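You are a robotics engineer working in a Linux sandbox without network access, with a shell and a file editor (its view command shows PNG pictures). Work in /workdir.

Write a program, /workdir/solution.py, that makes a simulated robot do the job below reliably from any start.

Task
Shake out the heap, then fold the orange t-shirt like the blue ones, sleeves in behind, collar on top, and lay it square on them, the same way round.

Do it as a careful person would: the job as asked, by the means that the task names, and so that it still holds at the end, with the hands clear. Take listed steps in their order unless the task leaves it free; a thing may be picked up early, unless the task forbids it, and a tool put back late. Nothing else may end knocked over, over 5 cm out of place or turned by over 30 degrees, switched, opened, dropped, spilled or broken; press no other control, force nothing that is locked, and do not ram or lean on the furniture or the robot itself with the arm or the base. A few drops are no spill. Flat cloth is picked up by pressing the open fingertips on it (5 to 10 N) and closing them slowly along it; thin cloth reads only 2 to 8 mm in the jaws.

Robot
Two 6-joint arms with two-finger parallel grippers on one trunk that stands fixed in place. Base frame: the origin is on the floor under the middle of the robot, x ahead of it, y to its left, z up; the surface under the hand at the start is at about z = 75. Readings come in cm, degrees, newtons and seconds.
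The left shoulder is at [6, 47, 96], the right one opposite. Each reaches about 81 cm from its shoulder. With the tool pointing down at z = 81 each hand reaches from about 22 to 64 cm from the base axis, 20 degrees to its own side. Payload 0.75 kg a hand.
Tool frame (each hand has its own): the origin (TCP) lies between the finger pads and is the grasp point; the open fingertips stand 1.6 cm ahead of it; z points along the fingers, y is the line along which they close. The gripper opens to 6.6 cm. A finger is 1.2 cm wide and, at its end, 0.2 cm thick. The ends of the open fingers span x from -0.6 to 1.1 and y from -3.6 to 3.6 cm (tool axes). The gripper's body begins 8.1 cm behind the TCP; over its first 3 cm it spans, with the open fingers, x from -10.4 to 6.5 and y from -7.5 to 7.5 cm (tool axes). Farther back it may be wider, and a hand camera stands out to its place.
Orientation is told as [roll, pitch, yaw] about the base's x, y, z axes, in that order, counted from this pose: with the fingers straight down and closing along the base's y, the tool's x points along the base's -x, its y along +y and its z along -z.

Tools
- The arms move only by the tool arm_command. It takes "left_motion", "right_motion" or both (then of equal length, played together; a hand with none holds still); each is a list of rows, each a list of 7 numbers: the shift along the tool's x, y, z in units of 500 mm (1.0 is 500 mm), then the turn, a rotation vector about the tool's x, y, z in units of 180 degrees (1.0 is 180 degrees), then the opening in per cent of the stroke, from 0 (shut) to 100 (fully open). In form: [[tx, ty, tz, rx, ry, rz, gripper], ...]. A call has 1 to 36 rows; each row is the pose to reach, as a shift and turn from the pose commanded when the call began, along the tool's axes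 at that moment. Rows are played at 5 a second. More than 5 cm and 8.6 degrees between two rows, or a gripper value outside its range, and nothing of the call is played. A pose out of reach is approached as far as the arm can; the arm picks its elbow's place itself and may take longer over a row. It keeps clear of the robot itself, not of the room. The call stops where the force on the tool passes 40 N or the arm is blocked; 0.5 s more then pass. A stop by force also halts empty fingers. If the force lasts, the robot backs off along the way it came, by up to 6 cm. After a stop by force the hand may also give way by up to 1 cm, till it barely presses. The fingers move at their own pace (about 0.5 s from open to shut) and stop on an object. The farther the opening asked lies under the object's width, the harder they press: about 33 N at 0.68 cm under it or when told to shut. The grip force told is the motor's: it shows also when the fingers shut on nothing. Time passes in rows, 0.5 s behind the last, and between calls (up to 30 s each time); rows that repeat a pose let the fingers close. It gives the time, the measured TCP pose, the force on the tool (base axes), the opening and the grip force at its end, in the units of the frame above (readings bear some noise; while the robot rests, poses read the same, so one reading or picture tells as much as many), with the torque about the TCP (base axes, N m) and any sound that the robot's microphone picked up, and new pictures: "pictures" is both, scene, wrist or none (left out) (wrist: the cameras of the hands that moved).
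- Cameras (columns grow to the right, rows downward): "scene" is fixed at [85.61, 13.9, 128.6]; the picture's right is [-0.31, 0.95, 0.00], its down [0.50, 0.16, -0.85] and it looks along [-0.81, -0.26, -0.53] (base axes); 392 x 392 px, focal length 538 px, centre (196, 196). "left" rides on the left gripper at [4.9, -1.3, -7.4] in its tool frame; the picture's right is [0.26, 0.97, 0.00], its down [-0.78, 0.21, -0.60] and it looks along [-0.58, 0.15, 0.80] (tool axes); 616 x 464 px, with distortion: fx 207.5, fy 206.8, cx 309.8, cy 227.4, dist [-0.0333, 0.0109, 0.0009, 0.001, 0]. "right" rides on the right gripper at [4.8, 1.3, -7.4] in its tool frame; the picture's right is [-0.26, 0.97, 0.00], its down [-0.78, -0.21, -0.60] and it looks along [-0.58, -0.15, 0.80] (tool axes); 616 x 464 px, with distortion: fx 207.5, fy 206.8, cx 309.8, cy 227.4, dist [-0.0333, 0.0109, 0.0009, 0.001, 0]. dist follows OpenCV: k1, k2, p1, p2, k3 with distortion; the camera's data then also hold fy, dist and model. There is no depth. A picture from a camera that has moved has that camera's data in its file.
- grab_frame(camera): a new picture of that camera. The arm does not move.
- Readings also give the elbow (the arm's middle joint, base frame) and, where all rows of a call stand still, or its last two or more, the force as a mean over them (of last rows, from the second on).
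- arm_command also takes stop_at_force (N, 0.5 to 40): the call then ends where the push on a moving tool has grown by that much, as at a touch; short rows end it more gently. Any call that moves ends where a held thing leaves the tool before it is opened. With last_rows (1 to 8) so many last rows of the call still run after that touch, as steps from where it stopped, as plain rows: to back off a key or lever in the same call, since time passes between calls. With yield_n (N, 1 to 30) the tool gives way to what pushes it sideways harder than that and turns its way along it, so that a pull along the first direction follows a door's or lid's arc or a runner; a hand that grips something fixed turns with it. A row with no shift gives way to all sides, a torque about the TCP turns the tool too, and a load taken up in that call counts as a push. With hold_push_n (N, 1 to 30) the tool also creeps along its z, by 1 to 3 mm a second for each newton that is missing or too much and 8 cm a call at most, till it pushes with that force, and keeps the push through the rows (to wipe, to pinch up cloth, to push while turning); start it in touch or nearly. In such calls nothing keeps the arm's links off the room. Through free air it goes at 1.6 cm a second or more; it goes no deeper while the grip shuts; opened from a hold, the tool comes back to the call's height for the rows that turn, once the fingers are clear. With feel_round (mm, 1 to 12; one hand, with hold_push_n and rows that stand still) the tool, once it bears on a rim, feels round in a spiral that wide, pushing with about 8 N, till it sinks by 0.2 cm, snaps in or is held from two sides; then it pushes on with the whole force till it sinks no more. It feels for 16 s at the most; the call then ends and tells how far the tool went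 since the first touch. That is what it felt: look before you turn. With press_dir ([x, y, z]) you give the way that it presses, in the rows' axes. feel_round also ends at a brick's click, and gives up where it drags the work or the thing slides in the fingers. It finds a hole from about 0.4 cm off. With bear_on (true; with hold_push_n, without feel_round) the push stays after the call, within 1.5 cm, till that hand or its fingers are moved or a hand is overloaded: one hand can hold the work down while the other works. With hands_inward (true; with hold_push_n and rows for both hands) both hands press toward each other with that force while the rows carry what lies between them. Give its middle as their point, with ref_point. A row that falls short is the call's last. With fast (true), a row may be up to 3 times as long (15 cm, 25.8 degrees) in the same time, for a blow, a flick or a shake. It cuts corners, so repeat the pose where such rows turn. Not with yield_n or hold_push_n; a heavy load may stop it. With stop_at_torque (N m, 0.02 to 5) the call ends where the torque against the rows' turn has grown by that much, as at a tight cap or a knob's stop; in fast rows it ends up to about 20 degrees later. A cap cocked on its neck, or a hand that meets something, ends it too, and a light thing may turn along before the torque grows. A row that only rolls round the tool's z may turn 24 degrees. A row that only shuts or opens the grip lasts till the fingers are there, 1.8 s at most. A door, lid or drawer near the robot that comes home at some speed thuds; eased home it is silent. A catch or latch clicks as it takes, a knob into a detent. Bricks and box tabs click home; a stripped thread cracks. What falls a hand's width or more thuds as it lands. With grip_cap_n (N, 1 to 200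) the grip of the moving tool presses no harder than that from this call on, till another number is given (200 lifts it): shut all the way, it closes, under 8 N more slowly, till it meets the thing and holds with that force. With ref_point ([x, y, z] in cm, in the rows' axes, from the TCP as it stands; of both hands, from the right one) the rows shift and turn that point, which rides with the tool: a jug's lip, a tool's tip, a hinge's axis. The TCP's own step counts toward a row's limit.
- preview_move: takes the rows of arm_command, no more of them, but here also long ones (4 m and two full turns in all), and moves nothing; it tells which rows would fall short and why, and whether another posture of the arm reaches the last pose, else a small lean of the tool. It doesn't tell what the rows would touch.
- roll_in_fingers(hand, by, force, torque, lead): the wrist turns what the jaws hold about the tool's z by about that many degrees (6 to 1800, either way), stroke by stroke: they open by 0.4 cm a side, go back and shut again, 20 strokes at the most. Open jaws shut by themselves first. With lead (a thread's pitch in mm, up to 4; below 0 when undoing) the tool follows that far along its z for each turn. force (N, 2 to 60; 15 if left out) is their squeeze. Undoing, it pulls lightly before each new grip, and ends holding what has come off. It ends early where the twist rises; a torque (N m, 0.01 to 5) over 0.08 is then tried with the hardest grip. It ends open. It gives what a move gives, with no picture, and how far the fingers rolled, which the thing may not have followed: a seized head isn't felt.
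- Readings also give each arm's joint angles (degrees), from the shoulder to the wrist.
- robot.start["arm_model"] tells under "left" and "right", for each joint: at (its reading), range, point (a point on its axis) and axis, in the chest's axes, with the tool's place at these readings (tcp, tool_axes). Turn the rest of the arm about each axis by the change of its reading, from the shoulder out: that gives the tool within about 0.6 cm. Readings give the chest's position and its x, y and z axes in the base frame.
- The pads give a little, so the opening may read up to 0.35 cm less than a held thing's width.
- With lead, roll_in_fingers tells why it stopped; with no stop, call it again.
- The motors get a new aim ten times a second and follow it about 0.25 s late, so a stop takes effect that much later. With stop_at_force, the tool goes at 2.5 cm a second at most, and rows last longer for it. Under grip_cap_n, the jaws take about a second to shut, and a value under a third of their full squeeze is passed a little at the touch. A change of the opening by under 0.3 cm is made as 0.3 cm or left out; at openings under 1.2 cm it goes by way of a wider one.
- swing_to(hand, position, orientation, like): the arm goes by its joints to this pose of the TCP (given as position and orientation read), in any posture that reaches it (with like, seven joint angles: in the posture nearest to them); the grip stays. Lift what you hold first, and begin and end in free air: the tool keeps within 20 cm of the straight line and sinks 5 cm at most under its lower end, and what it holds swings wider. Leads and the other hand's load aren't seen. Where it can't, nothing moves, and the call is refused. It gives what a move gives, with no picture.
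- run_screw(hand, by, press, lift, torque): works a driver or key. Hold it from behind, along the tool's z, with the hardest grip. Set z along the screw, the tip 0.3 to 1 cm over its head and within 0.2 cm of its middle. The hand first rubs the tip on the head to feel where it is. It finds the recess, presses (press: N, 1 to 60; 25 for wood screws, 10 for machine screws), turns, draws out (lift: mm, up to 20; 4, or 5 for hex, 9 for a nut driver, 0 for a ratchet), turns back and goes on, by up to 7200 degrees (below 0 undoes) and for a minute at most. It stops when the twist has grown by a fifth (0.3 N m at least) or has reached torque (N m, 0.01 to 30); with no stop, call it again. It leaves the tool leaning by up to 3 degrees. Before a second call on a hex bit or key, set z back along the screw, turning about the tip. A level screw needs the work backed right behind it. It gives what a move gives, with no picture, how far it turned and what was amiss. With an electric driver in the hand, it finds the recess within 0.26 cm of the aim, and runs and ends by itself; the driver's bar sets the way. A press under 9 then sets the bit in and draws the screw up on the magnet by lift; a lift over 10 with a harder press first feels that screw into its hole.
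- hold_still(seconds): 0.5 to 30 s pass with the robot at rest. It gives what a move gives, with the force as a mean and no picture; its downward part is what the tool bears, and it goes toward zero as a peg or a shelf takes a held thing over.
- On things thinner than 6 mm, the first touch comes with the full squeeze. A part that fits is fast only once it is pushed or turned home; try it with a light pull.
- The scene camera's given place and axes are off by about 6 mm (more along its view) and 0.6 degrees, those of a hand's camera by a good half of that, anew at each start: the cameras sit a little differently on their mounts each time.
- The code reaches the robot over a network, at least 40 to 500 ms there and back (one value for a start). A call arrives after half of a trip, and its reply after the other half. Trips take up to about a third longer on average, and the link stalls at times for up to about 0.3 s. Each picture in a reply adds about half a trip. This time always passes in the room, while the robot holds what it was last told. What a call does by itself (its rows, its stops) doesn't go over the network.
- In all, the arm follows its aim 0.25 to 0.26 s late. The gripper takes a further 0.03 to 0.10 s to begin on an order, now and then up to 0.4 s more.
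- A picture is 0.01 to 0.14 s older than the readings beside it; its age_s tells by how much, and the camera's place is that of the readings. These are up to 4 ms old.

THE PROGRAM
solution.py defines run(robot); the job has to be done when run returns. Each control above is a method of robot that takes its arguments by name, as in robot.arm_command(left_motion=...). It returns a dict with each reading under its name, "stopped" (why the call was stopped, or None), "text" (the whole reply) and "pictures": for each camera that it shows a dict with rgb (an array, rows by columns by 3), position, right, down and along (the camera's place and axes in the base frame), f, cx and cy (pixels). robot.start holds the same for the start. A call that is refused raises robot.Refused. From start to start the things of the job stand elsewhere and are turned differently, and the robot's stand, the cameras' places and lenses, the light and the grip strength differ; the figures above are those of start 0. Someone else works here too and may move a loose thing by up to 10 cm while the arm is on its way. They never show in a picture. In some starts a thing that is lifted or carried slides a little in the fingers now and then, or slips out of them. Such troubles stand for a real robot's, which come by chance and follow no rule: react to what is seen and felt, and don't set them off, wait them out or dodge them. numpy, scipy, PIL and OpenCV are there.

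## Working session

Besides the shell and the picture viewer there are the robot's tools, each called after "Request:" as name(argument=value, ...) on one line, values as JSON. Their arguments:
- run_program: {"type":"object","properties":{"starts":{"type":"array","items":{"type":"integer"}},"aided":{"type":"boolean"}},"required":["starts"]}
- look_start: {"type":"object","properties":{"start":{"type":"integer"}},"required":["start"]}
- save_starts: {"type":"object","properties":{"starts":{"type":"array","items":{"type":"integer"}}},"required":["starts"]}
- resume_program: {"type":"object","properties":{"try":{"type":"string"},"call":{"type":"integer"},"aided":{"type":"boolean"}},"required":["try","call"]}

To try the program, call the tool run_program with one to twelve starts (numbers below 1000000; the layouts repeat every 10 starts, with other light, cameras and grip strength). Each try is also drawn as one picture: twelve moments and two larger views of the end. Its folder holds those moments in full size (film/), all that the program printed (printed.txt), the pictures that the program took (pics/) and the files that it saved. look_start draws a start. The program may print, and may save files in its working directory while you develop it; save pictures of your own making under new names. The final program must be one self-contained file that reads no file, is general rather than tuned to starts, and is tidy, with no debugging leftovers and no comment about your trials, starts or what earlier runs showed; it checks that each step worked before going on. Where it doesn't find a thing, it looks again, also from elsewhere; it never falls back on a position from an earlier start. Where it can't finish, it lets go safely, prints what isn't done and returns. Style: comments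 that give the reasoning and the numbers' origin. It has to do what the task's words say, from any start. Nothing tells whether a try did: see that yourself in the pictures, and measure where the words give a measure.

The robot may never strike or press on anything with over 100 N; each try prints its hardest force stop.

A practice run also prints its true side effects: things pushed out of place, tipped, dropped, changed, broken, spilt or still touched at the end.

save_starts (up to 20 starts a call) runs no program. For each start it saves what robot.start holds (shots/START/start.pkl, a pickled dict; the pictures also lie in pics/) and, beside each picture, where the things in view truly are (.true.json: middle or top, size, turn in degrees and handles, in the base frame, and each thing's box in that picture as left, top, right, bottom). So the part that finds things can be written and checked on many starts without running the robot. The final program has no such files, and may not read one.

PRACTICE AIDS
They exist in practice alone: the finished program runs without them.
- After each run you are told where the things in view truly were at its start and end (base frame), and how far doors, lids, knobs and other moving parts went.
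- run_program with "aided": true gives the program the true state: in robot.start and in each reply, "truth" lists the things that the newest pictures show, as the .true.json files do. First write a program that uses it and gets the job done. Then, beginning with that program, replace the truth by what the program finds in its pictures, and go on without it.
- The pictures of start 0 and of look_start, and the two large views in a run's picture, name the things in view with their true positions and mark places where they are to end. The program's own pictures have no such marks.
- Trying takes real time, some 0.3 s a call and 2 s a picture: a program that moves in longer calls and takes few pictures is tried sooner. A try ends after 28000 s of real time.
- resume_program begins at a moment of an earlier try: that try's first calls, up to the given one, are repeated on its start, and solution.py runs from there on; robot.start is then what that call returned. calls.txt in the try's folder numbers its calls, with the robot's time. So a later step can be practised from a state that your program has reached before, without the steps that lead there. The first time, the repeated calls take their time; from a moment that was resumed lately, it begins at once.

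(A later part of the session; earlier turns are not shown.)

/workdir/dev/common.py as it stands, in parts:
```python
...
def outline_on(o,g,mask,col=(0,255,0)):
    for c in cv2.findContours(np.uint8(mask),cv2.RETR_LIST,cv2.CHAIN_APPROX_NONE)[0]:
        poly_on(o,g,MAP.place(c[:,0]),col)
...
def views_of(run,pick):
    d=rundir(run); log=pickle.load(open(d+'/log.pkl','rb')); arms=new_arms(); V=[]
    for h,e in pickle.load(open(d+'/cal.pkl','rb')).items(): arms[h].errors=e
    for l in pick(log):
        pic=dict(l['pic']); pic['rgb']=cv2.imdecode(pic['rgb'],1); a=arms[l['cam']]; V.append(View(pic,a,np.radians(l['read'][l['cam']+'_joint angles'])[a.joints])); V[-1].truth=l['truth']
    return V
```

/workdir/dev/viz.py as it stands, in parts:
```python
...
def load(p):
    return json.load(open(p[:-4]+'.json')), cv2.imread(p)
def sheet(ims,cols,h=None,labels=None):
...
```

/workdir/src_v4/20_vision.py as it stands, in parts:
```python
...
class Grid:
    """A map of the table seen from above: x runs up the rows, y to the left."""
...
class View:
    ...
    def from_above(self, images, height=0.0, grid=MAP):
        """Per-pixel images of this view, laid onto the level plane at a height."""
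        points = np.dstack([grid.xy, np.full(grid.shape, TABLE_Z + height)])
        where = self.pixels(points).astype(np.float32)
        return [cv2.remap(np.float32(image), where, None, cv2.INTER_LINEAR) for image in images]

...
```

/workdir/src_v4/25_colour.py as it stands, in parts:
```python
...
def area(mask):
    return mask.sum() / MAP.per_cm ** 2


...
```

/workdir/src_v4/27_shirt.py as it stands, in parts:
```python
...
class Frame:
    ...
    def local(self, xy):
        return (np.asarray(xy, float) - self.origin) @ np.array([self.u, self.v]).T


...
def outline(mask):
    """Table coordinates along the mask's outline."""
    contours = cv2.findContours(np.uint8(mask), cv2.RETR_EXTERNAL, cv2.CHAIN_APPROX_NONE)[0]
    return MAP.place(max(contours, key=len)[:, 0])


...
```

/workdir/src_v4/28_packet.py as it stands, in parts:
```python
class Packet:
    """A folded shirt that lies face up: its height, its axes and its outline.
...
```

```bash
cd /workdir; sed -n 1,290p src/50_job.py
```

```text
# ---------------------------------------------------------------- the job

# Right-hand poses (x, y, z, yaw, lean, toward) that work every joint and
# together see the whole table.
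LOOKOUTS = [(30, -20, 108, 0, 0, 0), (40, -15, 100, 45, 10, 45), (36, -18, 100, 90, 30, 90),
            (45, -20, 100, 185, 10, 45), (38, -40, 100, 0, 0, 0), (30, -25, 112, 30, 15, 30)]


# Points to hang the shirt from, as (u, v) and the way that their edge faces.
SHOULDERS, BESIDE_COLLAR, HEM = (-3.3, 11.2, 1), (-2.0, 8.5, 1), (-LENGTH, 10.5, -1)

# Half widths to fold to. The blue shirts are 16.3 cm wide, and the loops of the
# side folds spread by 0.7 cm under the upper half. The hem is to lie hidden.
HALF, HEM_HALF = 7.8, 7.3
# What a side fold takes up. The second sleeve lies on top and slides back a little.
SLEEVE_LOOPS, HEM_LOOP = (3.2, 2.6), 2.8
OVERHANG = 1.0      # of the collar's tips over the hem; let go, they slide 1 cm more
PILE_HEIGHT = 4.0
ATTEMPTS = 6

# Arcs, as part of the way and height. A side's is lower than a half circle, so that
# the fold rolls and nothing is dragged; its heights are shares of the way's length.
SIDE_ARC = np.array([(0.12, 0.3), (0.29, 0.37), (0.5, 0.4), (0.71, 0.37), (0.88, 0.28)])
HALF_ARC = [(0.1, 6), (0.29, 8.3), (0.5, 9), (0.71, 9), (0.88, 7.5)]

# The outline to be expected with both sides folded in.
STRIP = mirror([(0, 4.2), (-1.6, HALF), (-LENGTH, HEM_HALF)])

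# The towed corner's height by the way it has still to go. At 14 cm the edges
# behind it clear the pile, so they don't shove the top shirt, while the last
# corner still rests on the table, so the layers don't fall apart.
CLIMB = [(0, PILE_HEIGHT + 2.5), (4, 10), (10, 14), (22, 14), (36, 3.5)]


def bluntness(mask, points, radius):
    """The share of cloth in a disc round each point: a half on an edge, a quarter at a corner."""
    return MAP.sample(cv2.filter2D(np.float32(mask), -1, disc(radius) / disc(radius).sum()), points)


def end_bite(mask, point):
    """A bite on the outline at this point, closing toward the cloth next to it."""
    cloth = MAP.xy[mask]
    near = cloth[np.linalg.norm(cloth - point, axis=1) < 5]
    return Bite(point, azimuth(near.mean(0) - point), 2.6, 3.8)


def aloft(hand, centre, aside, height, lean, yaw=None):
    """A holding pose, so far to the hand's own side of a place, leaning toward the other hand."""
    inward = -90 * SIDE[hand]
    return tip_pose(at(centre + [0, SIDE[hand] * aside], height),
                    attitude(inward if yaw is None else yaw, lean, inward))


def span(points, low, high):
    """Middle and half width, along v, of the (u, v) points between these two u."""
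    across = points[(points[:, 0] > low) & (points[:, 0] < high), 1]
    if not len(across):
        raise Trouble("the shirt has not stayed flat")
    return (across.max() + across.min()) / 2, np.ptp(across) / 2


def side_folds(frame, mask, side, loop):
    """What still stands out on this side of an outline: its hem's corner, its sleeve, or both.

    A fold is a point of the edge and where it has to go. An edge that lay at v
    comes to lie at 2 * half - v, and the fold's loop and the bite take up some more.
    The hem goes first: the sleeve alone would leave its corner standing on edge.
    """
    points, folds = frame.local(outline(mask)), []
    middle, half = span(points, -2 * LENGTH, -29)
    # Nearer in, the corner has come over already; a pinch would only roll the strip.
    if half + side * middle > 10 or (half > HALF + 0.8 and side * middle > 0):
        # The whole fingertip has to come on the cloth, so 2.5 cm up from the corner.
        low = points[points[:, 0] < -24]
        corner = low[(side * low[:, 1] - 0.5 * low[:, 0]).argmax()]
        above = low[np.abs(low[:, 0] - corner[0] - 2.5) < 1]
        edge = above[(side * above[:, 1]).argmax()] if len(above) else corner
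        # Lifted there, the side draws the shirt toward its hem, unless the hand gives way.
        folds.append(frame.place([edge, (edge[0] + 1.5, side * (2 * HEM_HALF + HEM_LOOP - 12.4))]))
    tip = points[(side * points[:, 1] - 0.1 * points[:, 0]).argmax()]
    if side * tip[1] > 15:
        folds.append(frame.place([tip, (tip[0], side * (2 * HALF + loop) - tip[1])]))
    return folds


class Job:
    def __init__(self, robot):
        self.hands = Hands(robot)
        self.free = None     # map of the table's clear parts
        self.bench = None    # middle of the place where the shirt is folded
        self.shirt = None    # where the shirt was last seen
        self.pile = None     # the top blue shirt as it was last seen
        self.picks = 0       # how often the heap has been picked at
        self.step = "finding the shirt and the pile"

    # ------------------------------------------------------------ looking round

    def look_round(self, shift):
        """Calibrate the arms, find shirt and pile, and choose the place to fold."""
        hands, views = self.hands, []
        for hand in HANDS:
            for lookout in LOOKOUTS:
                hands.move(hands.alone({hand: [hands.mirrored(hand, *lookout).moved(shift)]}), rest=1)
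                views.append(hands.view(hand))
        marks, miss = calibrate(list(hands.arms.values()), views)
        if marks < 100 or miss > 1.5:
            raise Trouble("the arms could not be calibrated")
        sight = Sight(views, 1.0)
        shirt, pile = sight.piece("orange"), sight.piece("blue")
        if min(area(shirt), area(pile)) < 50:
            raise Trouble("the shirt or the pile is not to be seen")
        self.shirt = MAP.xy[shirt].mean(0)
        # The heap's picture spills over the table round it.
        spill = np.uint8((sight.votes["orange"] > 0) & (MAP.distance(shirt) < 6))
        self.free = np.zeros(MAP.shape, bool)
        self.note_free(sight.bare | (cv2.dilate(spill | shirt, disc(1)) > 0))
        self.choose_bench()
        self.look_at_pile(MAP.xy[pile].mean(0))

    def note_free(self, mask):
        """Add to the clear table; specks and seams under 1.6 cm don't count as things."""
        self.free |= mask
        self.hands.room = MAP.distance(cv2.morphologyEx(np.uint8(self.free), cv2.MORPH_CLOSE, disc(0.8)) == 0)

    def choose_bench(self):
        """The place where the flat shirt, collar away, has room and its far end is in reach."""
        hands, edge = self.hands, Lay.EDGE + [LENGTH / 2, 0]
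        # The shirt lands within 1.5 cm of its aim, and at the collar a finger goes 1 cm beyond it.
        margin = np.where(Lay.EDGE[:, 0] > -2, 3.0, 2.2)

        def cost(centre):
            cramped = np.maximum(margin - MAP.sample(hands.room, centre + edge), 0)
            # A hand pinches up to 71 cm from its shoulder, but awkwardly beyond 65.
            far = [np.linalg.norm(centre + (14, 5.5 * SIDE[hand]) - hands.arms[hand].shoulder[:2])
                   for hand in HANDS]
            return ((cramped ** 2).sum() + 0.15 * max(max(far) - 65, 0) ** 2
                    + 0.4 * abs(centre[0] - 42) + 0.05 * abs(centre[1]))

        # Nearer than x = 37, the robot's stand is in the way of the hands at the hem.
        self.bench = min((np.array([x, y], float) for x in np.arange(37, 46, 0.5) for y in range(-14, 15)),
                         key=cost)

    def look(self, size=1.0):
        """Survey the shirt where it should be, and from farther off if it is not there."""
        for centre, spread in ((self.shirt, size), (self.bench, 1.6), (self.pile.frame.origin, 1.6)):
            for _ in range(2):
                sight = Sight(self.hands.survey(centre, spread))
                mask = sight.piece("orange")
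                if area(mask) < 50:
                    break
                self.shirt = MAP.xy[mask].mean(0)
                if np.linalg.norm(self.shirt - centre) < 12:
                    break
                centre, spread = self.shirt, size
            if area(mask) >= 50:
                return sight
        raise Trouble("the shirt is not to be seen")

    def pile_hand(self, xy):
        return "right" if xy[1] < self.bench[1] else "left"

    def pile_views(self, xy):
        """Three views round the pile, which only one hand reaches."""
        hands, hand = self.hands, self.pile_hand(xy)
        views = []
        for yaw in (105, 15, -75):
            hands.move(hands.alone({hand: [hands.overlook(hand, xy, -SIDE[hand] * yaw, 36, 0)]}), rest=1)
            views.append(hands.view(hand))
        return views

    def look_at_pile(self, xy):
        """Measure the pile, from right above it, and note the clear table round it."""
        for _ in range(3):
            views = self.pile_views(xy)
            self.pile = Packet(views, "blue", np.arange(3, 4.6, 0.5))
            if np.linalg.norm(self.pile.frame.origin - xy) < 5:
                self.note_free(Sight(views).bare)
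                return
            xy = self.pile.frame.origin
        raise Trouble("the pile cannot be measured")

    def floor(self, xy):
        """Height of what the shirt lies on at a place."""
        return PILE_HEIGHT if self.pile.gap(xy) < 1 else 0.0

    # ------------------------------------------------------------ shaking out

    def pick_from_heap(self, mask):
        """Pinch an end that sticks out of the heap; another one at each new attempt."""
        points = outline(mask)[::3]
        order = np.argsort(bluntness(mask, points, 7) + 0.004 * points[:, 0])
        ends = []
        for point in points[order]:
            if all(np.linalg.norm(point - end) > 8 for end in ends):
                ends.append(point)
        ends = np.roll(ends[:3], -self.picks, 0)
        self.picks += 1
        for end in ends:
            with contextlib.suppress(OutOfReach):
                return self.pinch_end(sorted(HANDS, key=lambda h: -SIDE[h] * (end - self.shirt)[1]),
                                      end_bite(mask, end))
        raise Trouble("no end of the heap is within reach")

    def pinch_end(self, choice, bite):
        """Take a bite with the first of these hands that reaches it; give that hand and its pose."""
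        for hand in choice:
            with contextlib.suppress(OutOfReach):
                stance = self.hands.stance(hand, bite, height=self.floor(bite.edge))
                return hand, self.hands.pinch({hand: stance}, clearance=7, alone=True)[hand]
        raise OutOfReach(f"no hand can pinch at {np.round(bite.edge)}")

    @property
    def lane(self):
        """Middle of the line across the table on which the shirt is trailed; both hands reach it."""
        return np.array([self.bench[0] - 6, self.bench[1] / 3])

    def trail(self, hand, held):
        """Shake the shirt by one point and lay its lowest end out toward the other hand.

        Gives a bite on that end, and its distance from the holding hand.
        """
        hands, other, lane = self.hands, OTHER[hand], self.lane
        # It hangs up to 42 cm long.
        hands.carry({hand: [held.moved(15 * UP), aloft(hand, lane, 0, 47, 45)]})
        hands.shake([hand])
        hands.carry({hand: [aloft(hand, lane, *row) for row in ((-11, 45, 55), (-10, 39, 50), (19, 17, 30))]},
                    step=3.5, rest=1)
        spot = lane + [0, SIDE[other] * 12]
        views = [hands.views_from({other: hands.overlook(other, spot + shift, SIDE[hand] * yaw, 28)})[0]
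                 for shift, yaw in (((0, 0), 105), ((4, 0), 15))]
        mask = Sight(views).piece("orange")
        if area(mask) < 20:
            raise Trouble("the trailing end is not to be seen")
        points = outline(mask)
        # What lies behind the holding hand is only the picture of the raised cloth.
        offsets = points - hands.pose(hand).tip[:2]
        length = np.linalg.norm(offsets, axis=1) * (SIDE[other] * offsets[:, 1] > 0)
        # A sleeve may lie aside, a little shorter than the shoulder; its tip is the sharper.
        tip = points[(length - 25 * bluntness(mask, points, 5)).argmax()]
        return end_bite(mask, tip), length.max()

    def shake_out(self, hand, held):
        """Open the heap: the lowest point of a hanging cloth is always one of its ends.

        Held by two opposite ends, a hem corner and a sleeve, the shirt hangs
        folded once along that line, and laid down it shows both shoulders.
        """
        hands = self.hands
        self.shirt = self.lane
        for _ in range(3):
            bite, length = self.trail(hand, held)
            other = OTHER[hand]
            if length > 24:
                break
            # A short trail means that the first point was no end: change over to the new one.
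            hands.carry({hand: [aloft(hand, self.lane, 19, 6, 30)]})
            hands.let_go({hand: [0, 0]})
            hand, held = self.pinch_end([other, hand], bite)
        else:
            raise Trouble("the shirt does not hang long")
        held = hands.pinch({other: hands.stance(other, bite)})[other]
        hands.carry({other: [held.moved(12 * UP)]})
        # The ends are 41 cm apart, less the two pinches.
        hands.carry({h: [aloft(h, self.bench - [2, 0], 17.5, 33, 45)] for h in HANDS})
        hands.shake(HANDS)
        hands.carry({h: [aloft(h, self.bench + [dx, 0], 17.5, height, 30) for dx, height in
                         ((11, 29), (10, 23), (-13, 3))] for h in HANDS}, step=4, rest=1)
        hands.let_go({h: [0, 2 * SIDE[h]] for h in HANDS}, 4.0)

    def hang_and_lay(self, lay, centre, u, v, outward):
        """Lift the shirt by two points of its top or bottom edge, shake it and lay it collar away.

        outward is 1 for the shoulders and -1 for the hem.
        """
        hands = self.hands
        edges = sorted((lay.edge_at((u, side * v), (outward, 0)) for side in (1, -1)), key=lambda p: -p[1])
        edges = dict(zip(HANDS, edges))
        inward = lay.frame.angle + 90 + 90 * outward
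        stances = {h: hands.stance(h, Bite(edges[h], inward, 2.3, 3.5), edges[OTHER[h]]) for h in HANDS}
        held = hands.pinch(stances)
        self.shirt = centre
        line = held["left"].tip - held["right"].tip
        half = np.linalg.norm(line) / 2
        yaws = {h: yaw_of(held[h].axes) + 90 - azimuth(line) for h in HANDS}
        drop = (LENGTH + u if outward > 0 else -u) - 1.5

        def both(rows):
            return {h: [aloft(h, centre + [dx, 0], half, height, lean, yaws[h]) for dx, height, lean in rows]
```

```bash
cd /workdir; sed -n 291,560p src/50_job.py; cat dev/hook.py; cat dev/y8.py; cat dev/common.py
```

```text
                    for h in HANDS}

        hands.carry({h: [held[h].moved(10 * UP)] for h in HANDS})
        hands.carry(both([(-5, drop + 9, 45)]), rest=2)
        hands.shake(HANDS)
        # The low edge touches down just short of its place and is drawn 3 cm, which smooths it.
        # The hands straighten up on the way: leaning in, they would curl the sleeves under.
        path = [(-2, drop + 6, 30), (-1.5, drop, 25), (0.45 * drop, 0.48 * drop, 10),
                (drop - 3.5, 4, 10), (drop - 0.5, 1.5, 10)]
        hands.carry(both([(outward * (along - LENGTH / 2), *rest) for along, *rest in path]), step=4, rest=1)
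        hands.let_go({h: [2 * outward, SIDE[h]] for h in HANDS}, 4.0)

    def hang(self, lay, centre, count):
        """Hang the shirt from an edge that shows and can be reached; tell whether one could.

        A fold that lies in a pinch stays in, so the points change with the count of hangs.
        """
        options = [(lay.shows_shoulders, *points) for points in (SHOULDERS, BESIDE_COLLAR)]
        options = options[::-1] if count == 2 else options
        for shows, *points in [*options, (lay.shows_hem, *HEM)]:
            with contextlib.suppress(OutOfReach):
                if shows and abs(lay.frame.u[0]) > 0.5:
                    self.hang_and_lay(lay, centre, *points)
                    return True
        return False

    def pick_to_turn(self, lay):
        """Pinch the hem's corner of a shirt that lies face up and collar away.

        Laid collar away by both hands, it would always come face up again.
        Shaken out by the corner across from the hand, it swaps sides.
        """
        corners = {hand: lay.edge_at((2.0 - LENGTH, -12.4 * side), (0, -side)) for hand, side in SIDE.items()}
        hand = min(HANDS, key=lambda h: np.linalg.norm(corners[h] - self.hands.arms[h].shoulder[:2]))
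        return self.pinch_end([hand], Bite(corners[hand], lay.frame.angle + 90 * SIDE[hand], 2.5, 3.5))

    def foldable(self, lay):
        """Whether the hands reach all that they will have to take and lay down."""
        try:
            for side, loop in self.sides:
                for fold in side_folds(lay.frame, lay.mask, side, loop):
                    self.plan_side(lay.frame, side, fold)
            self.plan_half(lay.frame, MAP.draw(lay.frame.place(STRIP)))
        except OutOfReach:
            return False
        return True

    def spread(self):
        """Bring the shirt to lie flat on the bench, face down and collar away."""
        hangs, turning, aim = 0, False, self.bench
        for _ in range(12):
            lay = Lay(self.look())
            off = lay.centre - self.bench
            away = lay.frame.u[0] > 0.95 and np.linalg.norm(off) < 4.5
            # A sleeve whose tip is tucked under is worth another hang or two, but no more.
            if away and not lay.face_up and lay.flat(1.5 + 0.6 * max(hangs, 1)) and self.foldable(lay):
                return lay
            if away and hangs and lay.flat(4.0):
                aim = self.bench + np.clip(aim - self.bench - 0.8 * off, -2, 2)
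            try:
                turning = away and lay.face_up and lay.shows_hem and not turning
                hangs += 1
                if turning or hangs > 4 or not self.hang(lay, aim, hangs - 1):
                    hangs = 0
                    self.shake_out(*(self.pick_to_turn(lay) if turning else self.pick_from_heap(lay.mask)))
            except Trouble as trouble:
                self.recover(trouble)
        raise Trouble("the shirt does not come to lie flat")

    # ------------------------------------------------------------ folding

    @property
    def sides(self):
        """The sides in the order of folding, each with the loop of its sleeve's fold.

        The side toward the pile will hang free in the tow, so it goes first and
        the other sleeve pins it.
        """
        first = SIDE[self.pile_hand(self.pile.frame.origin)]
        return zip((first, -first), SLEEVE_LOOPS)

    def plan_side(self, frame, side, fold):
        """The hand for a side fold, its stance, and its pose at the end."""
        hands, bite = self.hands, Bite(fold[0], frame.angle - 90 * side, 2.5, 3.5)

        def stretch(hand):
            # Pinching takes more reach than laying down, for which the hand may lean farther.
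            return (np.linalg.norm(fold - hands.arms[hand].shoulder[:2], axis=1) + (4, 0)).max()

        for hand in sorted(HANDS, key=stretch):
            with contextlib.suppress(OutOfReach):
                arm, stance = hands.arms[hand], hands.stance(hand, bite)
                last = tip_pose(at(fold[1], 2), stance[0].axes)
                if stretch(hand) < 75 and arm.posture(arm.eased(last)) is not None:
                    return hand, stance, last
        raise OutOfReach(f"no hand can fold from {np.round(fold[0])}")

    def fold_in(self, frame, side, fold):
        hands, (hand, stance, last) = self.hands, self.plan_side(frame, side, fold)
        arc = SIDE_ARC * (1, np.linalg.norm(fold[1] - fold[0]))
        hands.turn_over(hands.pinch({hand: stance}, alone=True), {hand: last}, arc)
        hands.let_go({hand: -1.5 * side * frame.v}, 2.0)

    def fold_sides(self, lay):
        """Fold both sides onto the back, with a look after each fold; give the strip's outline."""
        mask = lay.mask
        for _ in range(8):
            folds = [(side, fold) for side, loop in self.sides
                     for fold in side_folds(lay.frame, mask, side, loop)]
            if not folds:
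                return mask
            try:
                self.fold_in(lay.frame, *folds[0])
            except Missed as trouble:
                print(f"Trying again: {trouble}.")
            mask = self.look().piece("orange")
        raise Trouble("the sides do not stay folded in")

    def plan_half(self, frame, mask):
        """Stances beside the collar, a pull, and poses that bring the shoulders square over the hem."""
        hands, points = self.hands, frame.local(MAP.xy[mask])
        (middle, half), (hem_middle, hem_half) = span(points, -16, -4), span(points, -32, -26)
        top, hem = points[:, 0].max(), points[np.abs(points[:, 1] - hem_middle) < 5, 0].min()
        if (abs(middle) > 1.5 or abs(half - HALF) > 1.1 or abs(hem_middle - middle) > 2.5
                or hem_half > half + 1.0 or abs(top - hem - LENGTH) > 2.5):
            raise Trouble("the strip is not straight")
        edges, ends = {}, {}
        for hand, side in SIDE.items():
            v = middle + side * (half - 1.7)
            u = points[np.abs(points[:, 1] - v) < 0.3, 0].max()
            edges[hand] = frame.place((u, v))
            # The fingertips hold the cloth 2.5 cm from its edge.
            ends[hand] = frame.place((hem - OVERHANG + (top - u) + 2.5, v + hem_middle - middle))
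        # Nearer than x = 25, the stand cramps the hands at the hem, so the strip is first
        # drawn away from it, at most to where the outer fingers stood.
        pull = np.clip(25 - min(end[0] for end in ends.values()), 0, 3.5) * frame.u
        stances, lands = {}, {}
        for hand in HANDS:
            # A bite this deep takes the folded sleeves along.
            bite = Bite(edges[hand], frame.angle + 180, 4.2, 5.2)
            stances[hand] = hands.stance(hand, bite, edges[OTHER[hand]])
            lands[hand] = hands.landing(hand, ends[hand] + pull, yaw_of(stances[hand][0].axes),
                                        ends[OTHER[hand]] + pull)
        return stances, np.r_[pull, 0], lands

    def fold_half(self, frame, mask):
        """Lay the shoulders over onto the hem, which brings the collar's front up."""
        hands, (stances, pull, lands) = self.hands, self.plan_half(frame, mask)
        self.shirt = frame.place((-0.75 * LENGTH, 0))
        held = {hand: pose.moved(pull) for hand, pose in hands.pinch(stances).items()}
        if pull.any():
            hands.carry({hand: [pose.moved(3 * UP)] for hand, pose in held.items()}, step=1.5)
        hands.turn_over(held, lands, HALF_ARC)
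        hands.let_go({hand: -1.5 * frame.u for hand in HANDS}, 2.5)

    def look_at_packet(self):
        packet = Packet(self.look(0.5).views, "orange", np.arange(1, 4, 0.5))
        # Its length is unsure here: the collar is at the table's edge, and may lie
        # flipped back until the tow strokes it out.
        if not packet.neat(self.pile, 4.0):
            raise Trouble("the shirt is not folded neatly")
        return packet

    # ------------------------------------------------------------ onto the pile

    def take_corner(self, hand, packet, side):
        """Pinch all layers at a corner of the fold; give the pose and the tow from there."""
        hands, frame = self.hands, packet.frame
        edge = frame.place(packet.size / 2 * (-1, side) + (0.3, -2.4 * side))
        bite = Bite(edge, frame.angle - 15 * side, 4.2, 5.4)
        stance = hands.stance(hand, bite, slack=15)
        held = hands.pinch({hand: stance}, clearance=5, alone=True)[hand]
        # Let go, the gathered corner springs out to 2 cm from the fingertips.
        return held, Tow(packet, np.array([2.0 - packet.size[0] / 2, frame.local(held.tip[:2])[1]]))

    def tow_onto_pile(self, packet):
        hands, pile = self.hands, self.pile
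        hand = self.pile_hand(pile.frame.origin)
        side = -np.sign(pile.frame.local(self.bench)[1])
        held, tow = self.take_corner(hand, packet, side)
        # Fold over fold: the collar's end is soft and its length less sure. The far
        # corner drags on the pile's edge, which holds the shirt back by 1 cm and 1.5 degrees.
        middle = pile.frame.place(((packet.size[0] - pile.size[0]) / 2 + 0.4, 0.9 * side))
        goal = tow.turned(Frame(middle, pile.frame.angle), -1.5 * side)
        room = np.where(pile.gap(MAP.xy) < 6, 9.0, hands.room)
        frames = tow.best_way(goal, room, pile, hands.arms[hand].shoulder[:2])
        self.shirt = (self.bench + goal.origin) / 2
        hands.carry({hand: tow.poses(frames, yaw_of(held.axes), CLIMB)}, step=3.4, rest=1)
        hands.let_go({hand: -0.5 * goal.u}, 4.0)

    def check_pile(self):
        """The shirt has to be neat, square on the pile, and to hide the blue ones under it."""
        pile = self.pile
        self.shirt = pile.frame.origin
        views = self.pile_views(self.shirt)
        packet = Packet(views, "orange", PILE_HEIGHT + np.arange(1, 5, 0.5))
        edges = packet.bounds(pile.frame) - np.outer([-0.5, 0.5], pile.size)
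        # Blue beside the packet would show that the pile is no longer where it was measured.
        sight, gap = Sight(views, PILE_HEIGHT - 0.5), packet.gap(MAP.xy)
        beside = (sight.votes["blue"] >= np.maximum(sight.seen, 2)) & (gap > 2.5) & (gap < 10)
        if not (packet.neat(pile, 2.2) and packet.collar_out):
            raise Trouble("the shirt has not stayed neat")
        if np.abs(edges).max() > 2.2 or abs(wrap(packet.frame.angle - pile.frame.angle)) > 9 or area(beside) > 6:
            raise Trouble("the shirt does not lie square on the pile")

    # ------------------------------------------------------------ the whole job

    def recover(self, trouble):
        print(f"Trying again: {trouble}.")
        self.let_go_safely()

    def let_go_safely(self):
        """Put down what the hands hold, open them and take them up and aside."""
        hands = self.hands
        held = {hand: hands.pose(hand) for hand in HANDS if hands.holds(hand)}
        if held:
            with contextlib.suppress(Trouble):
                hands.move({hand: [tip_pose(at(pose.tip[:2], self.floor(pose.tip[:2]) + 3),
                                            attitude(yaw_of(pose.axes)))]
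                            for hand, pose in held.items()}, step=3)
        for hand in HANDS:
            if hand in held or hands.pose(hand).tip[2] < TABLE_Z + 15:
                hands.rise(hand)
        hands.park()

    def get_bearings(self):
        """Look round, and from other places if that fails."""
        for shift in ((0, 0, 0), (4, 0, 3), (-2, 0, 5)):
            try:
                return self.look_round(shift)
            except Trouble as trouble:
                last = trouble
                print(f"Trying again: {trouble}.")
        raise last

    def do(self):
        """Whatever goes wrong, the shirt can be taken up as a heap and begun again."""
        self.get_bearings()
        for attempts_left in reversed(range(ATTEMPTS)):
            try:
                self.step = "shaking the shirt out"
                lay = self.spread()
                self.step = "folding the shirt"
                self.fold_half(lay.frame, self.fold_sides(lay))
                packet = self.look_at_packet()
                self.step = "laying the shirt square on the pile"
                self.look_at_pile(self.pile.frame.origin)
                self.tow_onto_pile(packet)
                return self.check_pile()
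            except Trouble as trouble:
                if not attempts_left:
                    raise
                self.recover(trouble)


# ======== development hooks (never part of the final file) ========
import pickle, time, os, sys, traceback
np.set_printoptions(precision=1, suppress=True, linewidth=200)
class Spy:
    def __init__(s, robot):
        s.r = robot; s.Refused = robot.Refused; s.log = []; s.calls = []; s.tag = ''; s.truth = robot.start.get('truth')
        s.start = dict(robot.start); s.resumed = 'arm_model' not in robot.start; s.t0 = time.time()
        s.last = s.start; s.body = None; s.lines = []; s.dbg = []; s.base = 0; s.job = None; s.blue = None
        if s.resumed:
            s.start['arm_model'] = pickle.load(open('/workdir/shots/0/start.pkl', 'rb'))['arm_model']
            s.start['chest position'] = [0, 0.01, 96.]; s.start['chest axes'] = np.eye(3).tolist()
    def say(s, *a): s.lines.append('#%d t%.0f ' % (s.base + len(s.calls), s.last['t']) + ' '.join(str(x) for x in a))
    def _keep(s, name, kw, r):
        slim = {k: v for k, v in r.items() if k not in ('pictures', 'truth', 'arm_model')}
        s.calls.append(dict(name=name, kw=kw, reply=slim, tag=s.tag))
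        if 'left_position' in r: s.last = r
        if r.get('truth') is not None:
            s.truth = r['truth']
            for t in s.truth:
                if 'blue' in t.get('name', '') and t['centre'][2] > 77: s.blue = t
        for cam, p in (r.get('pictures') or {}).items():
            p = dict(p); p['rgb'] = cv2.imencode('.jpg', p['rgb'], [cv2.IMWRITE_JPEG_QUALITY, 97, cv2.IMWRITE_JPEG_SAMPLING_FACTOR, cv2.IMWRITE_JPEG_SAMPLING_FACTOR_444])[1]
            s.log.append(dict(tag=s.tag, cam=cam, pic=p, truth=r.get('truth'), call=s.base + len(s.calls), read={k: v for k, v in s.last.items() if k not in ('pictures', 'truth', 'arm_model')}))
        ex = [l for l in r['text'].split('\n') if l.strip() and not l.startswith(('left_', 'right_', 't:', 'chest', 'left joints allow', 'right joints allow'))]
        if ex and name != 'grab_frame': s.say('TEXT', str(ex)[:300])
        return r
    def __getattr__(s, name):
        f = getattr(s.r, name)
        if time.time() - s.t0 > CAP: raise TimeoutError('cap')
        return lambda **kw: s._keep(name, kw, f(**kw))
    def shirt(s):
        for t in s.truth or []:
            if 'orange' in t.get('name', ''): return t
    def note(s, tag, hands=HANDS):
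        b = s.body; L = s.last
        s.say(tag, *['| %s tip %s F %s w %.2f' % (h[0], b.pose(h).tip, np.array(L[h + '_force']), b.width(h)) for h in hands])
    def scene(s, tag):
        s.tag = tag; im = s.grab_frame(camera='scene')['pictures']['scene']['rgb']
        s.dbg.append(dict(tag='scene ' + tag, call=s.base + len(s.calls), im=im[..., ::-1].copy()))
    def shot(s, hand, tag):
        s.tag = tag; im = s.body.view(hand).rgb
        s.dbg.append(dict(tag=hand + ' ' + tag, call=s.base + len(s.calls), im=im[:300, 130:490, ::-1].copy()))
    def mark(s, **k):
        for d in s.dbg[::-1]:
            if 'views' in d: d.setdefault('marks', []).append(k); return
    def save(s):
        pickle.dump(s.log, open('log.pkl', 'wb')); pickle.dump(s.calls, open('calls.pkl', 'wb')); pickle.dump(s.dbg, open('dbg.pkl', 'wb'))
        pickle.dump({h: a.errors for h, a in s.body.arms.items()}, open('cal.pkl', 'wb'))
        pickle.dump({k: v for k, v in vars(s.job).items() if isinstance(v, (np.ndarray, int, float, bool))} | ({'pile_': (s.job.pile.frame.origin, s.job.pile.frame.angle, s.job.pile.size, s.job.pile.top, s.job.pile.star)} if isinstance(s.job.pile, Packet) else {}), open('job.pkl', 'wb'))
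        open('log.txt', 'w').write('\n'.join(s.lines) + '\n')
        print('real %.0f s, robot %.0f s, %d calls, %d pictures' % (time.time() - s.t0, s.last['t'], len(s.calls), len(s.log)))
def wrap_method(cls, name, before=None, after=None):
    f = getattr(cls, name)
    def g(self, *a, **k):
        if before: before(self, *a, **k)
        try: r = f(self, *a, **k)
        except Trouble as e:
            if not getattr(e, 'told', 0): e.told = 1; SPY.say('TROUBLE in', name, e)
            raise
        if after: after(self, r, *a, **k)
        return r
    setattr(cls, name, g)
def instrument(s):
    wrap_method(Body, 'view', after=lambda b, v, h: setattr(v, 'index', len(s.log) - 1))
    def sight(self, r, views, height=0.5):
        s.dbg.append(dict(tag=s.tag, call=s.base + len(s.calls), views=[v.index for v in views], height=height, truth=s.shirt()))
    wrap_method(Sight, '__init__', after=sight)
    def lay(self, r, sight):
        s.mark(poly=self.frame.place(SHIRT), text='s%.0f o%.2f m%.1f%s' % (self.score(self.frame), self.overlap, np.abs(self.off).max(), ' UP' * int(self.face_up)))
        s.say('lay at', self.frame.origin, 'angle %.0f score %.0f overlap %.2f worst %.1f up %d sh %d hem %d' % (self.frame.angle, self.score(self.frame), self.overlap, np.abs(self.off).max(), self.face_up, self.shows_shoulders, self.shows_hem), 'open', (s.shirt() or {}).get('lies_open'))
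    wrap_method(Lay, '__init__', after=lay)
    def pinch(self, stances, **k):
        for h, (p, d) in stances.items():
            s.mark(line=[p.tip[:2] - d * p.opening / 2, p.tip[:2] + d * p.opening / 2])
            s.say('pinch', h, p.tip, 'yaw %.0f lean %.0f' % (yaw_of(p.axes), np.degrees(np.arccos(-p.axes[2, 2]))))
    wrap_method(Hands, 'pinch', before=pinch, after=lambda self, r, st, **k: s.note('pinched', st))
    wrap_method(Job, 'foldable', after=lambda self, r, *a: r or s.say('PRINT not foldable'))
    wrap_method(Hands, 'let_go', before=lambda self, aw, *a, **k: s.note('let go', aw))
    for n in [n for n in vars(Job) if not n.startswith('_') and callable(getattr(Job, n)) and n not in QUIET]:
        def before(self, *a, n=n, **k): s.tag = n; s.say('>', n)
        wrap_method(Job, n, before=before)
    wrap_method(Job, 'trail', after=lambda self, r, *a: s.say('trail length %.1f' % r[1], s.shirt() and s.shirt()['own_corners']))
    wrap_method(Job, 'fold_half', before=lambda self, f, m: profile(s, f, m))
    wrap_method(Job, 'choose_bench', after=lambda self, r, *a: s.say('bench', self.bench))
QUIET = ('plan_side', 'plan_half', 'foldable', 'pinch_end', 'look', 'pile_hand', 'note_free', 'floor', 'pile_views', 'hang')
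RESUME = None; CAP = 3000
def run(robot):
    global SPY
    s = SPY = Spy(robot); job = s.job = Job(s); b = s.body = job.hands
    instrument(s); checked(s, job)
    import builtins
    globals()['print'] = lambda *a: (s.say('PRINT', *a), builtins.print(*a) if 'real' in str(a[0]) or 'FAILED' in str(a[0]) else None)
    if RESUME:
        d, s.base = RESUME
        for h, e in pickle.load(open('/workdir/runs/%s/cal.pkl' % d, 'rb')).items(): b.arms[h].errors = e
        vars(job).update(pickle.load(open('/workdir/runs/%s/job.pkl' % d, 'rb')))
        if job.free is not None: job.note_free(job.free)
        if hasattr(job, 'pile_'):
            p = job.pile = Packet.__new__(Packet); o, a, p.size, p.top, p.star = job.pile_; p.frame = Frame(o, a)
        for h in HANDS:
            if b.width(h) < 1.0: b.opening[h] = 0.0
    try: experiment(s, job)
    except Exception as e:
        s.say('FAILED', traceback.format_exc()[-700:] if not isinstance(e, Trouble) else e); print('FAILED', repr(e)[:100])
    finally: s.save()
def profile(s, frame, mask):
    P = frame.local(MAP.xy[mask]); out = []
    for u in (-4, -9, -14, -19, -24, -29, -32):
        q = P[np.abs(P[:, 0] - u) < 0.3, 1]
        out.append('%.1f/%.1f' % (q.max(), q.min()) if len(q) else '-')
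    s.say('profile', *out, 'u %.1f..%.1f' % (P[:, 0].min(), P[:, 0].max()))
    s.mark(poly=frame.place([(0, 8.1), (0, -8.1), (-33.5, -8.1), (-33.5, 8.1)]))
def packet_note(self, r, views, colour, heights):
    s = SPY
    del s.dbg[len(s.dbg) - len(heights) - 1:-1]
    s.dbg[-1]['colour'] = colour; s.dbg[-1]['tag'] = 'packet ' + colour
    s.mark(poly=self.frame.place(self.size / 2 * [[1, 1], [1, -1], [-1, -1], [-1, 1]]), text='%.1fx%.1f top %.1f' % (*self.size, self.top))
    s.say('packet', colour, self.frame.origin, 'angle %.0f' % wrap(self.frame.angle), 'size', self.size, 'top', self.top, 'star', self.star, 'fill %.2f' % (area(self.mask) / self.size.prod()))
wrap_method(Packet, '__init__', after=packet_note)
_pi = Packet.__init__
def _pinit(self, views, colour, heights):
    n = len(SPY.dbg)
    try: _pi(self, views, colour, heights)
    except Trouble: del SPY.dbg[n + 1:]; raise
Packet.__init__ = _pinit

def verdict(s, job):
    t, b = s.shirt(), s.blue
    if not t or not b: return
    F = Frame(np.array(b['centre'][:2]), b['yaw'] + 90)
    s.say('TRUE corners', F.local(np.array(t['corners'])[:, :2]).round(1).tolist(), 'neck', F.local(t['neck'][:2]), 'top', t['top_z'], 'pile seen', F.local(job.pile.frame.origin), '%.0f' % wrap(job.pile.frame.angle - F.angle))
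_pb = Packet.bounds
def checked(s, job):
    def after(self, r, views, colour, heights):
        if colour == 'orange' and heights[0] > 4:
            pile = job.pile; s.mark(poly=pile.corners())
            s.say('edges', (self.bounds(pile.frame) - np.outer([-.5, .5], pile.size)).ravel(), 'turn %.0f' % wrap(self.frame.angle - pile.frame.angle)); verdict(s, job)
    wrap_method(Packet, '__init__', after=after)
CAP=7000
def experiment(s,job):
    try: job.do()
    finally: job.let_go_safely()
import glob,pickle,sys,time,os
sys.path.insert(0,'/workdir/dev')
for _f in sorted(glob.glob('/workdir/src/*.py')): exec(compile(open(_f).read(),_f,'exec'))
from viz import sheet, grid as gridlines
np.set_printoptions(precision=2,suppress=True,linewidth=200)
ST0=pickle.load(open('/workdir/shots/0/start.pkl','rb'))
def new_arms(): return {h:Arm(ST0['arm_model'][h],np.array([0,0,96.]),np.eye(3)) for h in HANDS}
def rundir(r):
    if r=='-': return sorted(glob.glob('/workdir/runs/*'))[-1]
    return sorted(glob.glob('/workdir/runs/%s*'%r))[0]
def load_views(run,cal=None):
    d=rundir(run); log=pickle.load(open(d+'/log.pkl','rb')); arms=new_arms()
    for h,e in pickle.load(open(cal or d+'/cal.pkl','rb')).items(): arms[h].errors=e
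    V=[]
    for l in log:
        v=None
        if l['pic']['rgb'].ndim<3: l['pic']['rgb']=cv2.imdecode(l['pic']['rgb'],1)
        if l['cam']!='scene':
            a=arms[l['cam']]; v=View(l['pic'],a,np.radians(l['read'][l['cam']+'_joint angles'])[a.joints]); v.tag=l['tag']; v.cam=l['cam']; v.truth=l['truth']
        V.append(v)
    return V,log
def topview(v,xr,yr,s=12,z=0.4,truth=True):
    g=Grid(xr,yr,s); o=np.uint8(np.clip(v.from_above([v.rgb],z,g)[0],0,255))[...,::-1].copy()
    for x in range(int(np.ceil(xr[0]/5))*5,int(xr[1])+1,5):
        for y in range(int(np.ceil(yr[0]/5))*5,int(yr[1])+1,5):
            c,r=np.int32(g.pixel(np.array([x,y],float))); cv2.drawMarker(o,(int(c),int(r)),(255,255,255),cv2.MARKER_CROSS,7 if (x%10 or y%10) else 13)
            if y%10==0 and x==int(xr[1])//5*5-5: cv2.putText(o,str(y),(int(c)+2,int(r)-4),0,0.45,(0,255,255),1)
            if x%10==0 and y==int(yr[1])//5*5-5: cv2.putText(o,str(x),(int(c)-24,int(r)-2),0,0.45,(0,255,255),1)
    for t in (v.truth or []) if truth else []:
        if 'orange' in t['name'] and 'own_corners' in t:
            for p in t['own_corners']+[t['neck']]: cv2.circle(o,tuple(int(k) for k in g.pixel(np.array(p[:2]))),3,(255,0,0),-1)
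    return o
def mosaic(views,g=MAP,z=0.5):
    """top view from the least slanted view that sees each cell"""
    best=np.full(g.shape,1e9); out=np.zeros(g.shape+(3,),np.uint8)
    for v in views:
        im,ok=v.from_above([v.rgb,v.clear],z,g); sl=np.where((ok>.99)&(im.max(-1)>30),v.slant(g),1e9)
        m=sl<best; out[m]=np.uint8(np.clip(im[m],0,255))[:,::-1]; best[m]=sl[m]
    return out
def outline_on(o,g,mask,col=(0,255,0)):
    for c in cv2.findContours(np.uint8(mask),cv2.RETR_LIST,cv2.CHAIN_APPROX_NONE)[0]:
        poly_on(o,g,MAP.place(c[:,0]),col)
def poly_on(o,g,P,col=(0,255,0),closed=True):
    cv2.polylines(o,[np.int32(np.round(16*g.pixel(np.array(P,float))))],closed,col,1,cv2.LINE_AA,4)
def dot_on(o,g,p,col=(255,0,0),r=3,text=None):
    c=tuple(int(k) for k in np.round(g.pixel(np.array(p[:2],float)))); cv2.circle(o,c,r,col,-1)
    if text: cv2.putText(o,text,(c[0]+4,c[1]),0,0.4,col,1)
def ticks(o,g):
    x1,y1=g.xy[0,0]; x0,y0=g.xy[-1,-1]
    for x in range(int(np.ceil(x0/10))*10,int(x1)+1,10):
        for y in range(int(np.ceil(y0/10))*10,int(y1)+1,10):
            c,r=np.int32(g.pixel(np.array([x,y],float))); cv2.drawMarker(o,(int(c),int(r)),(255,255,255),cv2.MARKER_CROSS,5)
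            if x<x0+10: cv2.putText(o,str(y),(int(c)+2,o.shape[0]-3),0,0.35,(0,255,255),1)
            if y>y1-10: cv2.putText(o,str(x),(1,int(r)+4),0,0.35,(0,255,255),1)
def truth_of(views,key='orange'):
    for v in views[::-1]:
        for t in v.truth or []:
            if key in t['name']: return t
def views_of(run,pick):
    d=rundir(run); log=pickle.load(open(d+'/log.pkl','rb')); arms=new_arms(); V=[]
    for h,e in pickle.load(open(d+'/cal.pkl','rb')).items(): arms[h].errors=e
    for l in pick(log):
        pic=dict(l['pic']); pic['rgb']=cv2.imdecode(pic['rgb'],1); a=arms[l['cam']]; V.append(View(pic,a,np.radians(l['read'][l['cam']+'_joint angles'])[a.joints])); V[-1].truth=l['truth']
    return V
```

```bash
cd /workdir; cat dev/endv.py; cat dev/t25.py; cat dev/brief.sh; cat dev/dbg.py; ls runs | cut -d_ -f1 | uniq -c | tail -20
```

```text
# endv.py runprefix[,..] : the last three pile pictures of each run, cropped round the shirt -> pics/a.png
exec(open('/workdir/dev/common.py').read())
ims=[];lab=[]; which=eval(sys.argv[2]) if len(sys.argv)>2 else [0,1,2]; cols=int(sys.argv[3]) if len(sys.argv)>3 else 6; size=int(sys.argv[4]) if len(sys.argv)>4 else 260
for pre in sys.argv[1].split(','):
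  for d in sorted(glob.glob('/workdir/runs/%s*'%pre),key=lambda d:(d.split('_start')[0],int(d.split('start')[-1]))):
    D=pickle.load(open(d+'/dbg.pkl','rb')); log=pickle.load(open(d+'/log.pkl','rb')); arms=new_arms()
    for h,e in pickle.load(open(d+'/cal.pkl','rb')).items(): arms[h].errors=e
    E=[e for e in D if e['tag']=='packet orange' and e['height']>4]
    if not E: continue
    e=E[-1]; c=np.mean(e['marks'][0]['poly'],0)
    for k in which:
        l=log[e['views'][k]]; pic=dict(l['pic']); pic['rgb']=cv2.imdecode(pic['rgb'],1); a=arms[l['cam']]
        v=View(pic,a,np.radians(l['read'][l['cam']+'_joint angles'])[a.joints])
        g=Grid((c[0]-12,c[0]+12),(c[1]-12,c[1]+12),size/24); o=v.from_above([v.rgb],6.0,g)[0]
        o=np.uint8(255*(np.clip(o,0,255)/255)**0.7)[...,::-1].copy(); ims.append(o); lab.append(d.split('start')[-1])
cv2.imwrite('/workdir/pics/a.png',sheet(ims,cols,labels=lab)); print(len(ims))
"""strip geometry against the packet that came of it"""
exec(open('/workdir/dev/common.py').read())
import re
num=lambda s:[float(x) for x in re.findall(r'-?\d+\.?\d*',s)]
for pre in sys.argv[1].split(','):
  for d in sorted(glob.glob('/workdir/runs/%s*'%pre)):
    L=open(d+'/log.txt').read().split('\n'); D=pickle.load(open(d+'/dbg.pkl','rb'))
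    for i in [k for k,l in enumerate(L) if ' profile ' in l]:
        c=int(L[i].split()[0][1:]); pr=num(L[i].split('profile')[1].split(' u ')[0]); 
        if len(pr)<14: continue
        pr=np.array(pr).reshape(7,2)
        la=num([l for l in L[:i] if 'lay at' in l][-1].split('lay at')[1]); F=Frame(np.array(la[:2]),la[2])
        t=[e for e in D if e.get('truth') and e['call']<=c][-1]['truth']; C=F.local(np.array(t['own_corners'])[:,:2])
        pk=[l for l in L[i:i+14] if 'packet orange' in l]
        if not pk: continue
        n=num(pk[0].split('orange')[1]); P=Frame(np.array(n[:2]),n[2]); c2=int(pk[0].split()[0][1:])
        t2=[e for e in D if e.get('truth') and e['call']<=c2][-1]['truth']; C2=P.local(np.array(t2['own_corners'])[:,:2])
        w=[float(x) for x in re.findall(r' w (\d\.\d+)',[l for l in L[i:] if 'pinched' in l][0])]
        fin=[l for l in L[i:i+40] if 'packet orange' in l][1:2]; fs=num(fin[0].split('size')[1])[:2] if fin else [0,0]
        m=(pr[1:3].sum(1)/2).mean()
        print(d[-11:].replace('_start',' '),'W %4.1f %4.1f %4.1f %4.1f %4.1f'%tuple(-np.diff(pr,axis=1)[[0,1,3,4,6],0]),'slv L %4.1f,%5.1f R %4.1f,%5.1f'%(C[2,1]-m,C[2,0],C[3,1]-m,C[3,0]),'hem %4.1f %4.1f'%(C[1,1]-m,C[0,1]-m),'w %.2f %.2f'%tuple(w),'| %4.1f x %4.1f f%.2f'%(n[3],n[4],n[-1]),'slv %4.1f %4.1f'%(-C2[2,1],-C2[3,1]),'| %4.1f x %4.1f'%tuple(fs))
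#!/bin/bash
# brief.sh run : one line for each event that matters
for d in /workdir/runs/$1*; do echo "== $(basename $d)"; grep "lay at\|PRINT\|profile\|packet orange\|edges\|TRUE\|> hang_and_lay\|> pick_\|FAILED\|bench" $d/log.txt | grep -v "> choose" | sed 's/ t[0-9]* / /; s/PRINT Trying again://; s/score /s/; s/overlap /o/; s/worst /w/; s/angle /a/; s/lay at //; s/> hang_and_lay/HANG/; s/> pick_from_heap/HEAP/; s/> pick_to_turn/TURN/; s/ open .*//; s/  */ /g' | awk '{ if ($2=="HANG"||$2=="HEAP"||$2=="TURN") printf " -> %s", $2; else printf "\n%s", $0 } END {print ""}' | cut -c1-${2:-150}; done
# dbg.py runprefix "selector(list of entries)" cols px/cm [window]  -> pics/a.png ; one group of pictures for each start
exec(open('/workdir/dev/common.py').read())
def render(d,e,log,arms,s,win):
    if 'im' in e:
        H=int(win[0]*2*s); return cv2.resize(e['im'],(int(H*e['im'].shape[1]/e['im'].shape[0]),H),interpolation=cv2.INTER_AREA)[:,:int(win[1]*2*s)]
    V=[]
    for i in e['views']:
        l=log[i]; pic=dict(l['pic']); pic['rgb']=cv2.imdecode(pic['rgb'],1); a=arms[l['cam']]
        V.append(View(pic,a,np.radians(l['read'][l['cam']+'_joint angles'])[a.joints]))
    S=Sight(V,e['height']); m=S.piece(e.get('colour','orange'))
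    c=(MAP.xy[m].min(0)+MAP.xy[m].max(0))/2 if m.any() else np.array([42.,-5])
    g=Grid((c[0]-win[0],c[0]+win[0]),(c[1]-win[1],c[1]+win[1]),s); o=mosaic(V[-1:] if ONE else V,g,e['height']); ticks(o,g); outline_on(o,g,m)
    t=e['truth']; row=28
    if t and 'own_corners' in t:
        for k,p in enumerate(t['own_corners']): dot_on(o,g,p,r=2,text=str(k))
        dot_on(o,g,t['neck'],(255,0,255),2)
    for k in e.get('marks',[]):
        if 'poly' in k: poly_on(o,g,k['poly'],(255,255,0))
        if 'line' in k: poly_on(o,g,k['line'],(255,255,255),False); [dot_on(o,g,p,(255,255,255),2) for p in k['line']]
        if 'text' in k: cv2.putText(o,k['text'],(3,row),0,0.42,(255,255,255),1); row+=13
    return o
ONE=os.environ.get('ONE')
ims=[];lab=[]; s=float(sys.argv[4]); win=eval(sys.argv[5]) if len(sys.argv)>5 else (22,25)
for pre in sys.argv[1].split(','):
  for d in sorted(glob.glob('/workdir/runs/%s*'%pre),key=lambda d:(d.split('_start')[0],int(d.split('start')[-1]))):
    if not os.path.exists(d+'/dbg.pkl'): continue
    D=pickle.load(open(d+'/dbg.pkl','rb')); log=pickle.load(open(d+'/log.pkl','rb')); arms=new_arms()
    for h,e in pickle.load(open(d+'/cal.pkl','rb')).items(): arms[h].errors=e
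    T=lambda *tags:[e for e in D if any(t in e['tag'] for t in tags)]
    for e in eval(sys.argv[2]):
        ims.append(render(d,e,log,arms,s,win)); lab.append('%s #%d %s'%(d.split('start')[-1],e['call'],e['tag']))
cv2.imwrite('/workdir/pics/a.png',sheet(ims,int(sys.argv[3]),labels=lab)); print(len(ims))
      1 034
     10 035
     10 036
      1 037
      1 038
      1 039
     10 040
     10 041
      1 042
      1 043
      1 044
      1 045
     10 046
      1 047
      1 048
     10 049
      1 050
      1 051
      1 052
     10 053
```

```bash
cd /workdir; cat > dev/t28.py <<'E'
"""how far the outline stands out beyond each side's median line, at the end"""
exec(open('/workdir/dev/common.py').read())
ims=[];lab=[]
for pre in sys.argv[1].split(','):
  for d in sorted(glob.glob('/workdir/runs/%s*'%pre)):
    D=pickle.load(open(d+'/dbg.pkl','rb'))
    E=[e for e in D if e['tag']=='packet orange' and e['height']>4]
    if not E: continue
    e=E[-1]; V=views_of(os.path.basename(d),lambda log:[log[i] for i in e['views']])
    p=Packet(V,'orange',4+np.arange(1,5,.5))
    P=p.frame.local(outline(p.mask)); out=[]
    for ax,sg in ((1,1),(1,-1),(0,-1),(0,1)):
        o=1-ax; lim=p.size[o]/2-2
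        m=(sg*P[:,ax]>p.size[ax]/2-3)&(np.abs(P[:,o])<lim)
        out.append((sg*P[:,ax]).max()-np.median(sg*P[m,ax]))
    t=e['truth'] or {}
    print(d[-11:],'size',p.size,'out L R fold collar',np.array(out),'fill %.2f'%(area(p.mask)/p.size.prod()),'top',p.top, {k:t[k] for k in t if k in('size','top_z')})
    c=p.frame.origin; g=Grid((c[0]-12,c[0]+12),(c[1]-12,c[1]+12),9); o=V[1].from_above([V[1].rgb],p.top-1,g)[0]
    o=np.uint8(255*(np.clip(o,0,255)/255)**0.7)[...,::-1].copy(); outline_on(o,g,p.mask); ims.append(o); lab.append(d.split('start')[-1]+' %.1f'%max(out[:3]))
cv2.imwrite('/workdir/pics/a.png',sheet(ims,7,labels=lab))
E
python dev/t28.py 049,053; python - <<'E'
import pickle
D=pickle.load(open('/workdir/runs/053_start87/dbg.pkl','rb'))
print([e for e in D if e.get('truth')][-1]['truth'])
E
```

```text
049_start70 size [16.38 15.09] out L R fold collar [0.53 0.19 0.34 0.62] fill 0.95 top 6.5 {'top_z': 82.8}
049_start73 size [16.99 16.3 ] out L R fold collar [0.99 0.69 0.24 0.65] fill 0.94 top 6.0 {'top_z': 82.5}
049_start74 size [16.84 16.04] out L R fold collar [0.29 0.51 0.3  0.59] fill 0.95 top 5.5 {'top_z': 83.8}
049_start75 size [16.13 16.93] out L R fold collar [0.56 0.42 0.24 1.15] fill 0.93 top 6.5 {'top_z': 82.5}
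049_start76 size [17.3 16.8] out L R fold collar [0.72 0.3  0.84 0.91] fill 0.91 top 5.5 {'top_z': 83.1}
049_start77 size [17.25 16.29] out L R fold collar [0.6  0.87 0.43 0.46] fill 0.94 top 6.0 {'top_z': 82.5}
053_start80 size [16.95 15.98] out L R fold collar [0.3  0.48 0.41 0.71] fill 0.94 top 6.0 {'top_z': 83.0}
053_start81 size [17.5  16.11] out L R fold collar [0.29 0.75 0.51 1.06] fill 0.92 top 6.5 {'top_z': 82.8}
053_start82 size [17.68 15.54] out L R fold collar [0.44 0.41 0.25 0.56] fill 0.95 top 6.5 {'top_z': 82.7}
053_start83 size [17.   16.13] out L R fold collar [1.13 1.11 0.27 0.63] fill 0.91 top 6.5 {'top_z': 82.9}
053_start84 size [16.36 17.02] out L R fold collar [1.   0.83 0.28 0.83] fill 0.92 top 6.0 {'top_z': 82.5}
053_start85 size [16.11 15.93] out L R fold collar [0.57 0.23 0.26 0.39] fill 0.95 top 6.5 {'top_z': 82.6}
053_start86 size [16.9  16.23] out L R fold collar [0.77 0.26 0.83 0.81] fill 0.90 top 6.0 {'top_z': 83.2}
053_start87 size [17.8  17.24] out L R fold collar [0.66 1.11 0.5  1.11] fill 0.92 top 5.5 {'top_z': 82.5}
053_start88 size [16.2  15.52] out L R fold collar [0.85 0.49 0.32 0.69] fill 0.92 top 6.5 {'top_z': 82.8}
053_start89 size [16.57 17.39] out L R fold collar [0.54 0.5  0.2  0.7 ] fill 0.95 top 6.0 {'top_z': 82.4}
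{'name': 'orange t-shirt', 'centre': [36.3, -40.5, 80.3], 'corners': [[44.9, -45.9, 80.5], [43.8, -31.4, 81.4], [28.3, -33.7, 79.8], [31.7, -50.2, 80.6]], 'top_z': 82.5, 'own_corners': [[40.8, -35.9, 79.8], [38.2, -40.4, 79.9], [40.9, -38.1, 79.5], [39.6, -43.8, 80.6]], 'lies_open': 0.3, 'neck': [45.3, -37.6, 79.2]}
```

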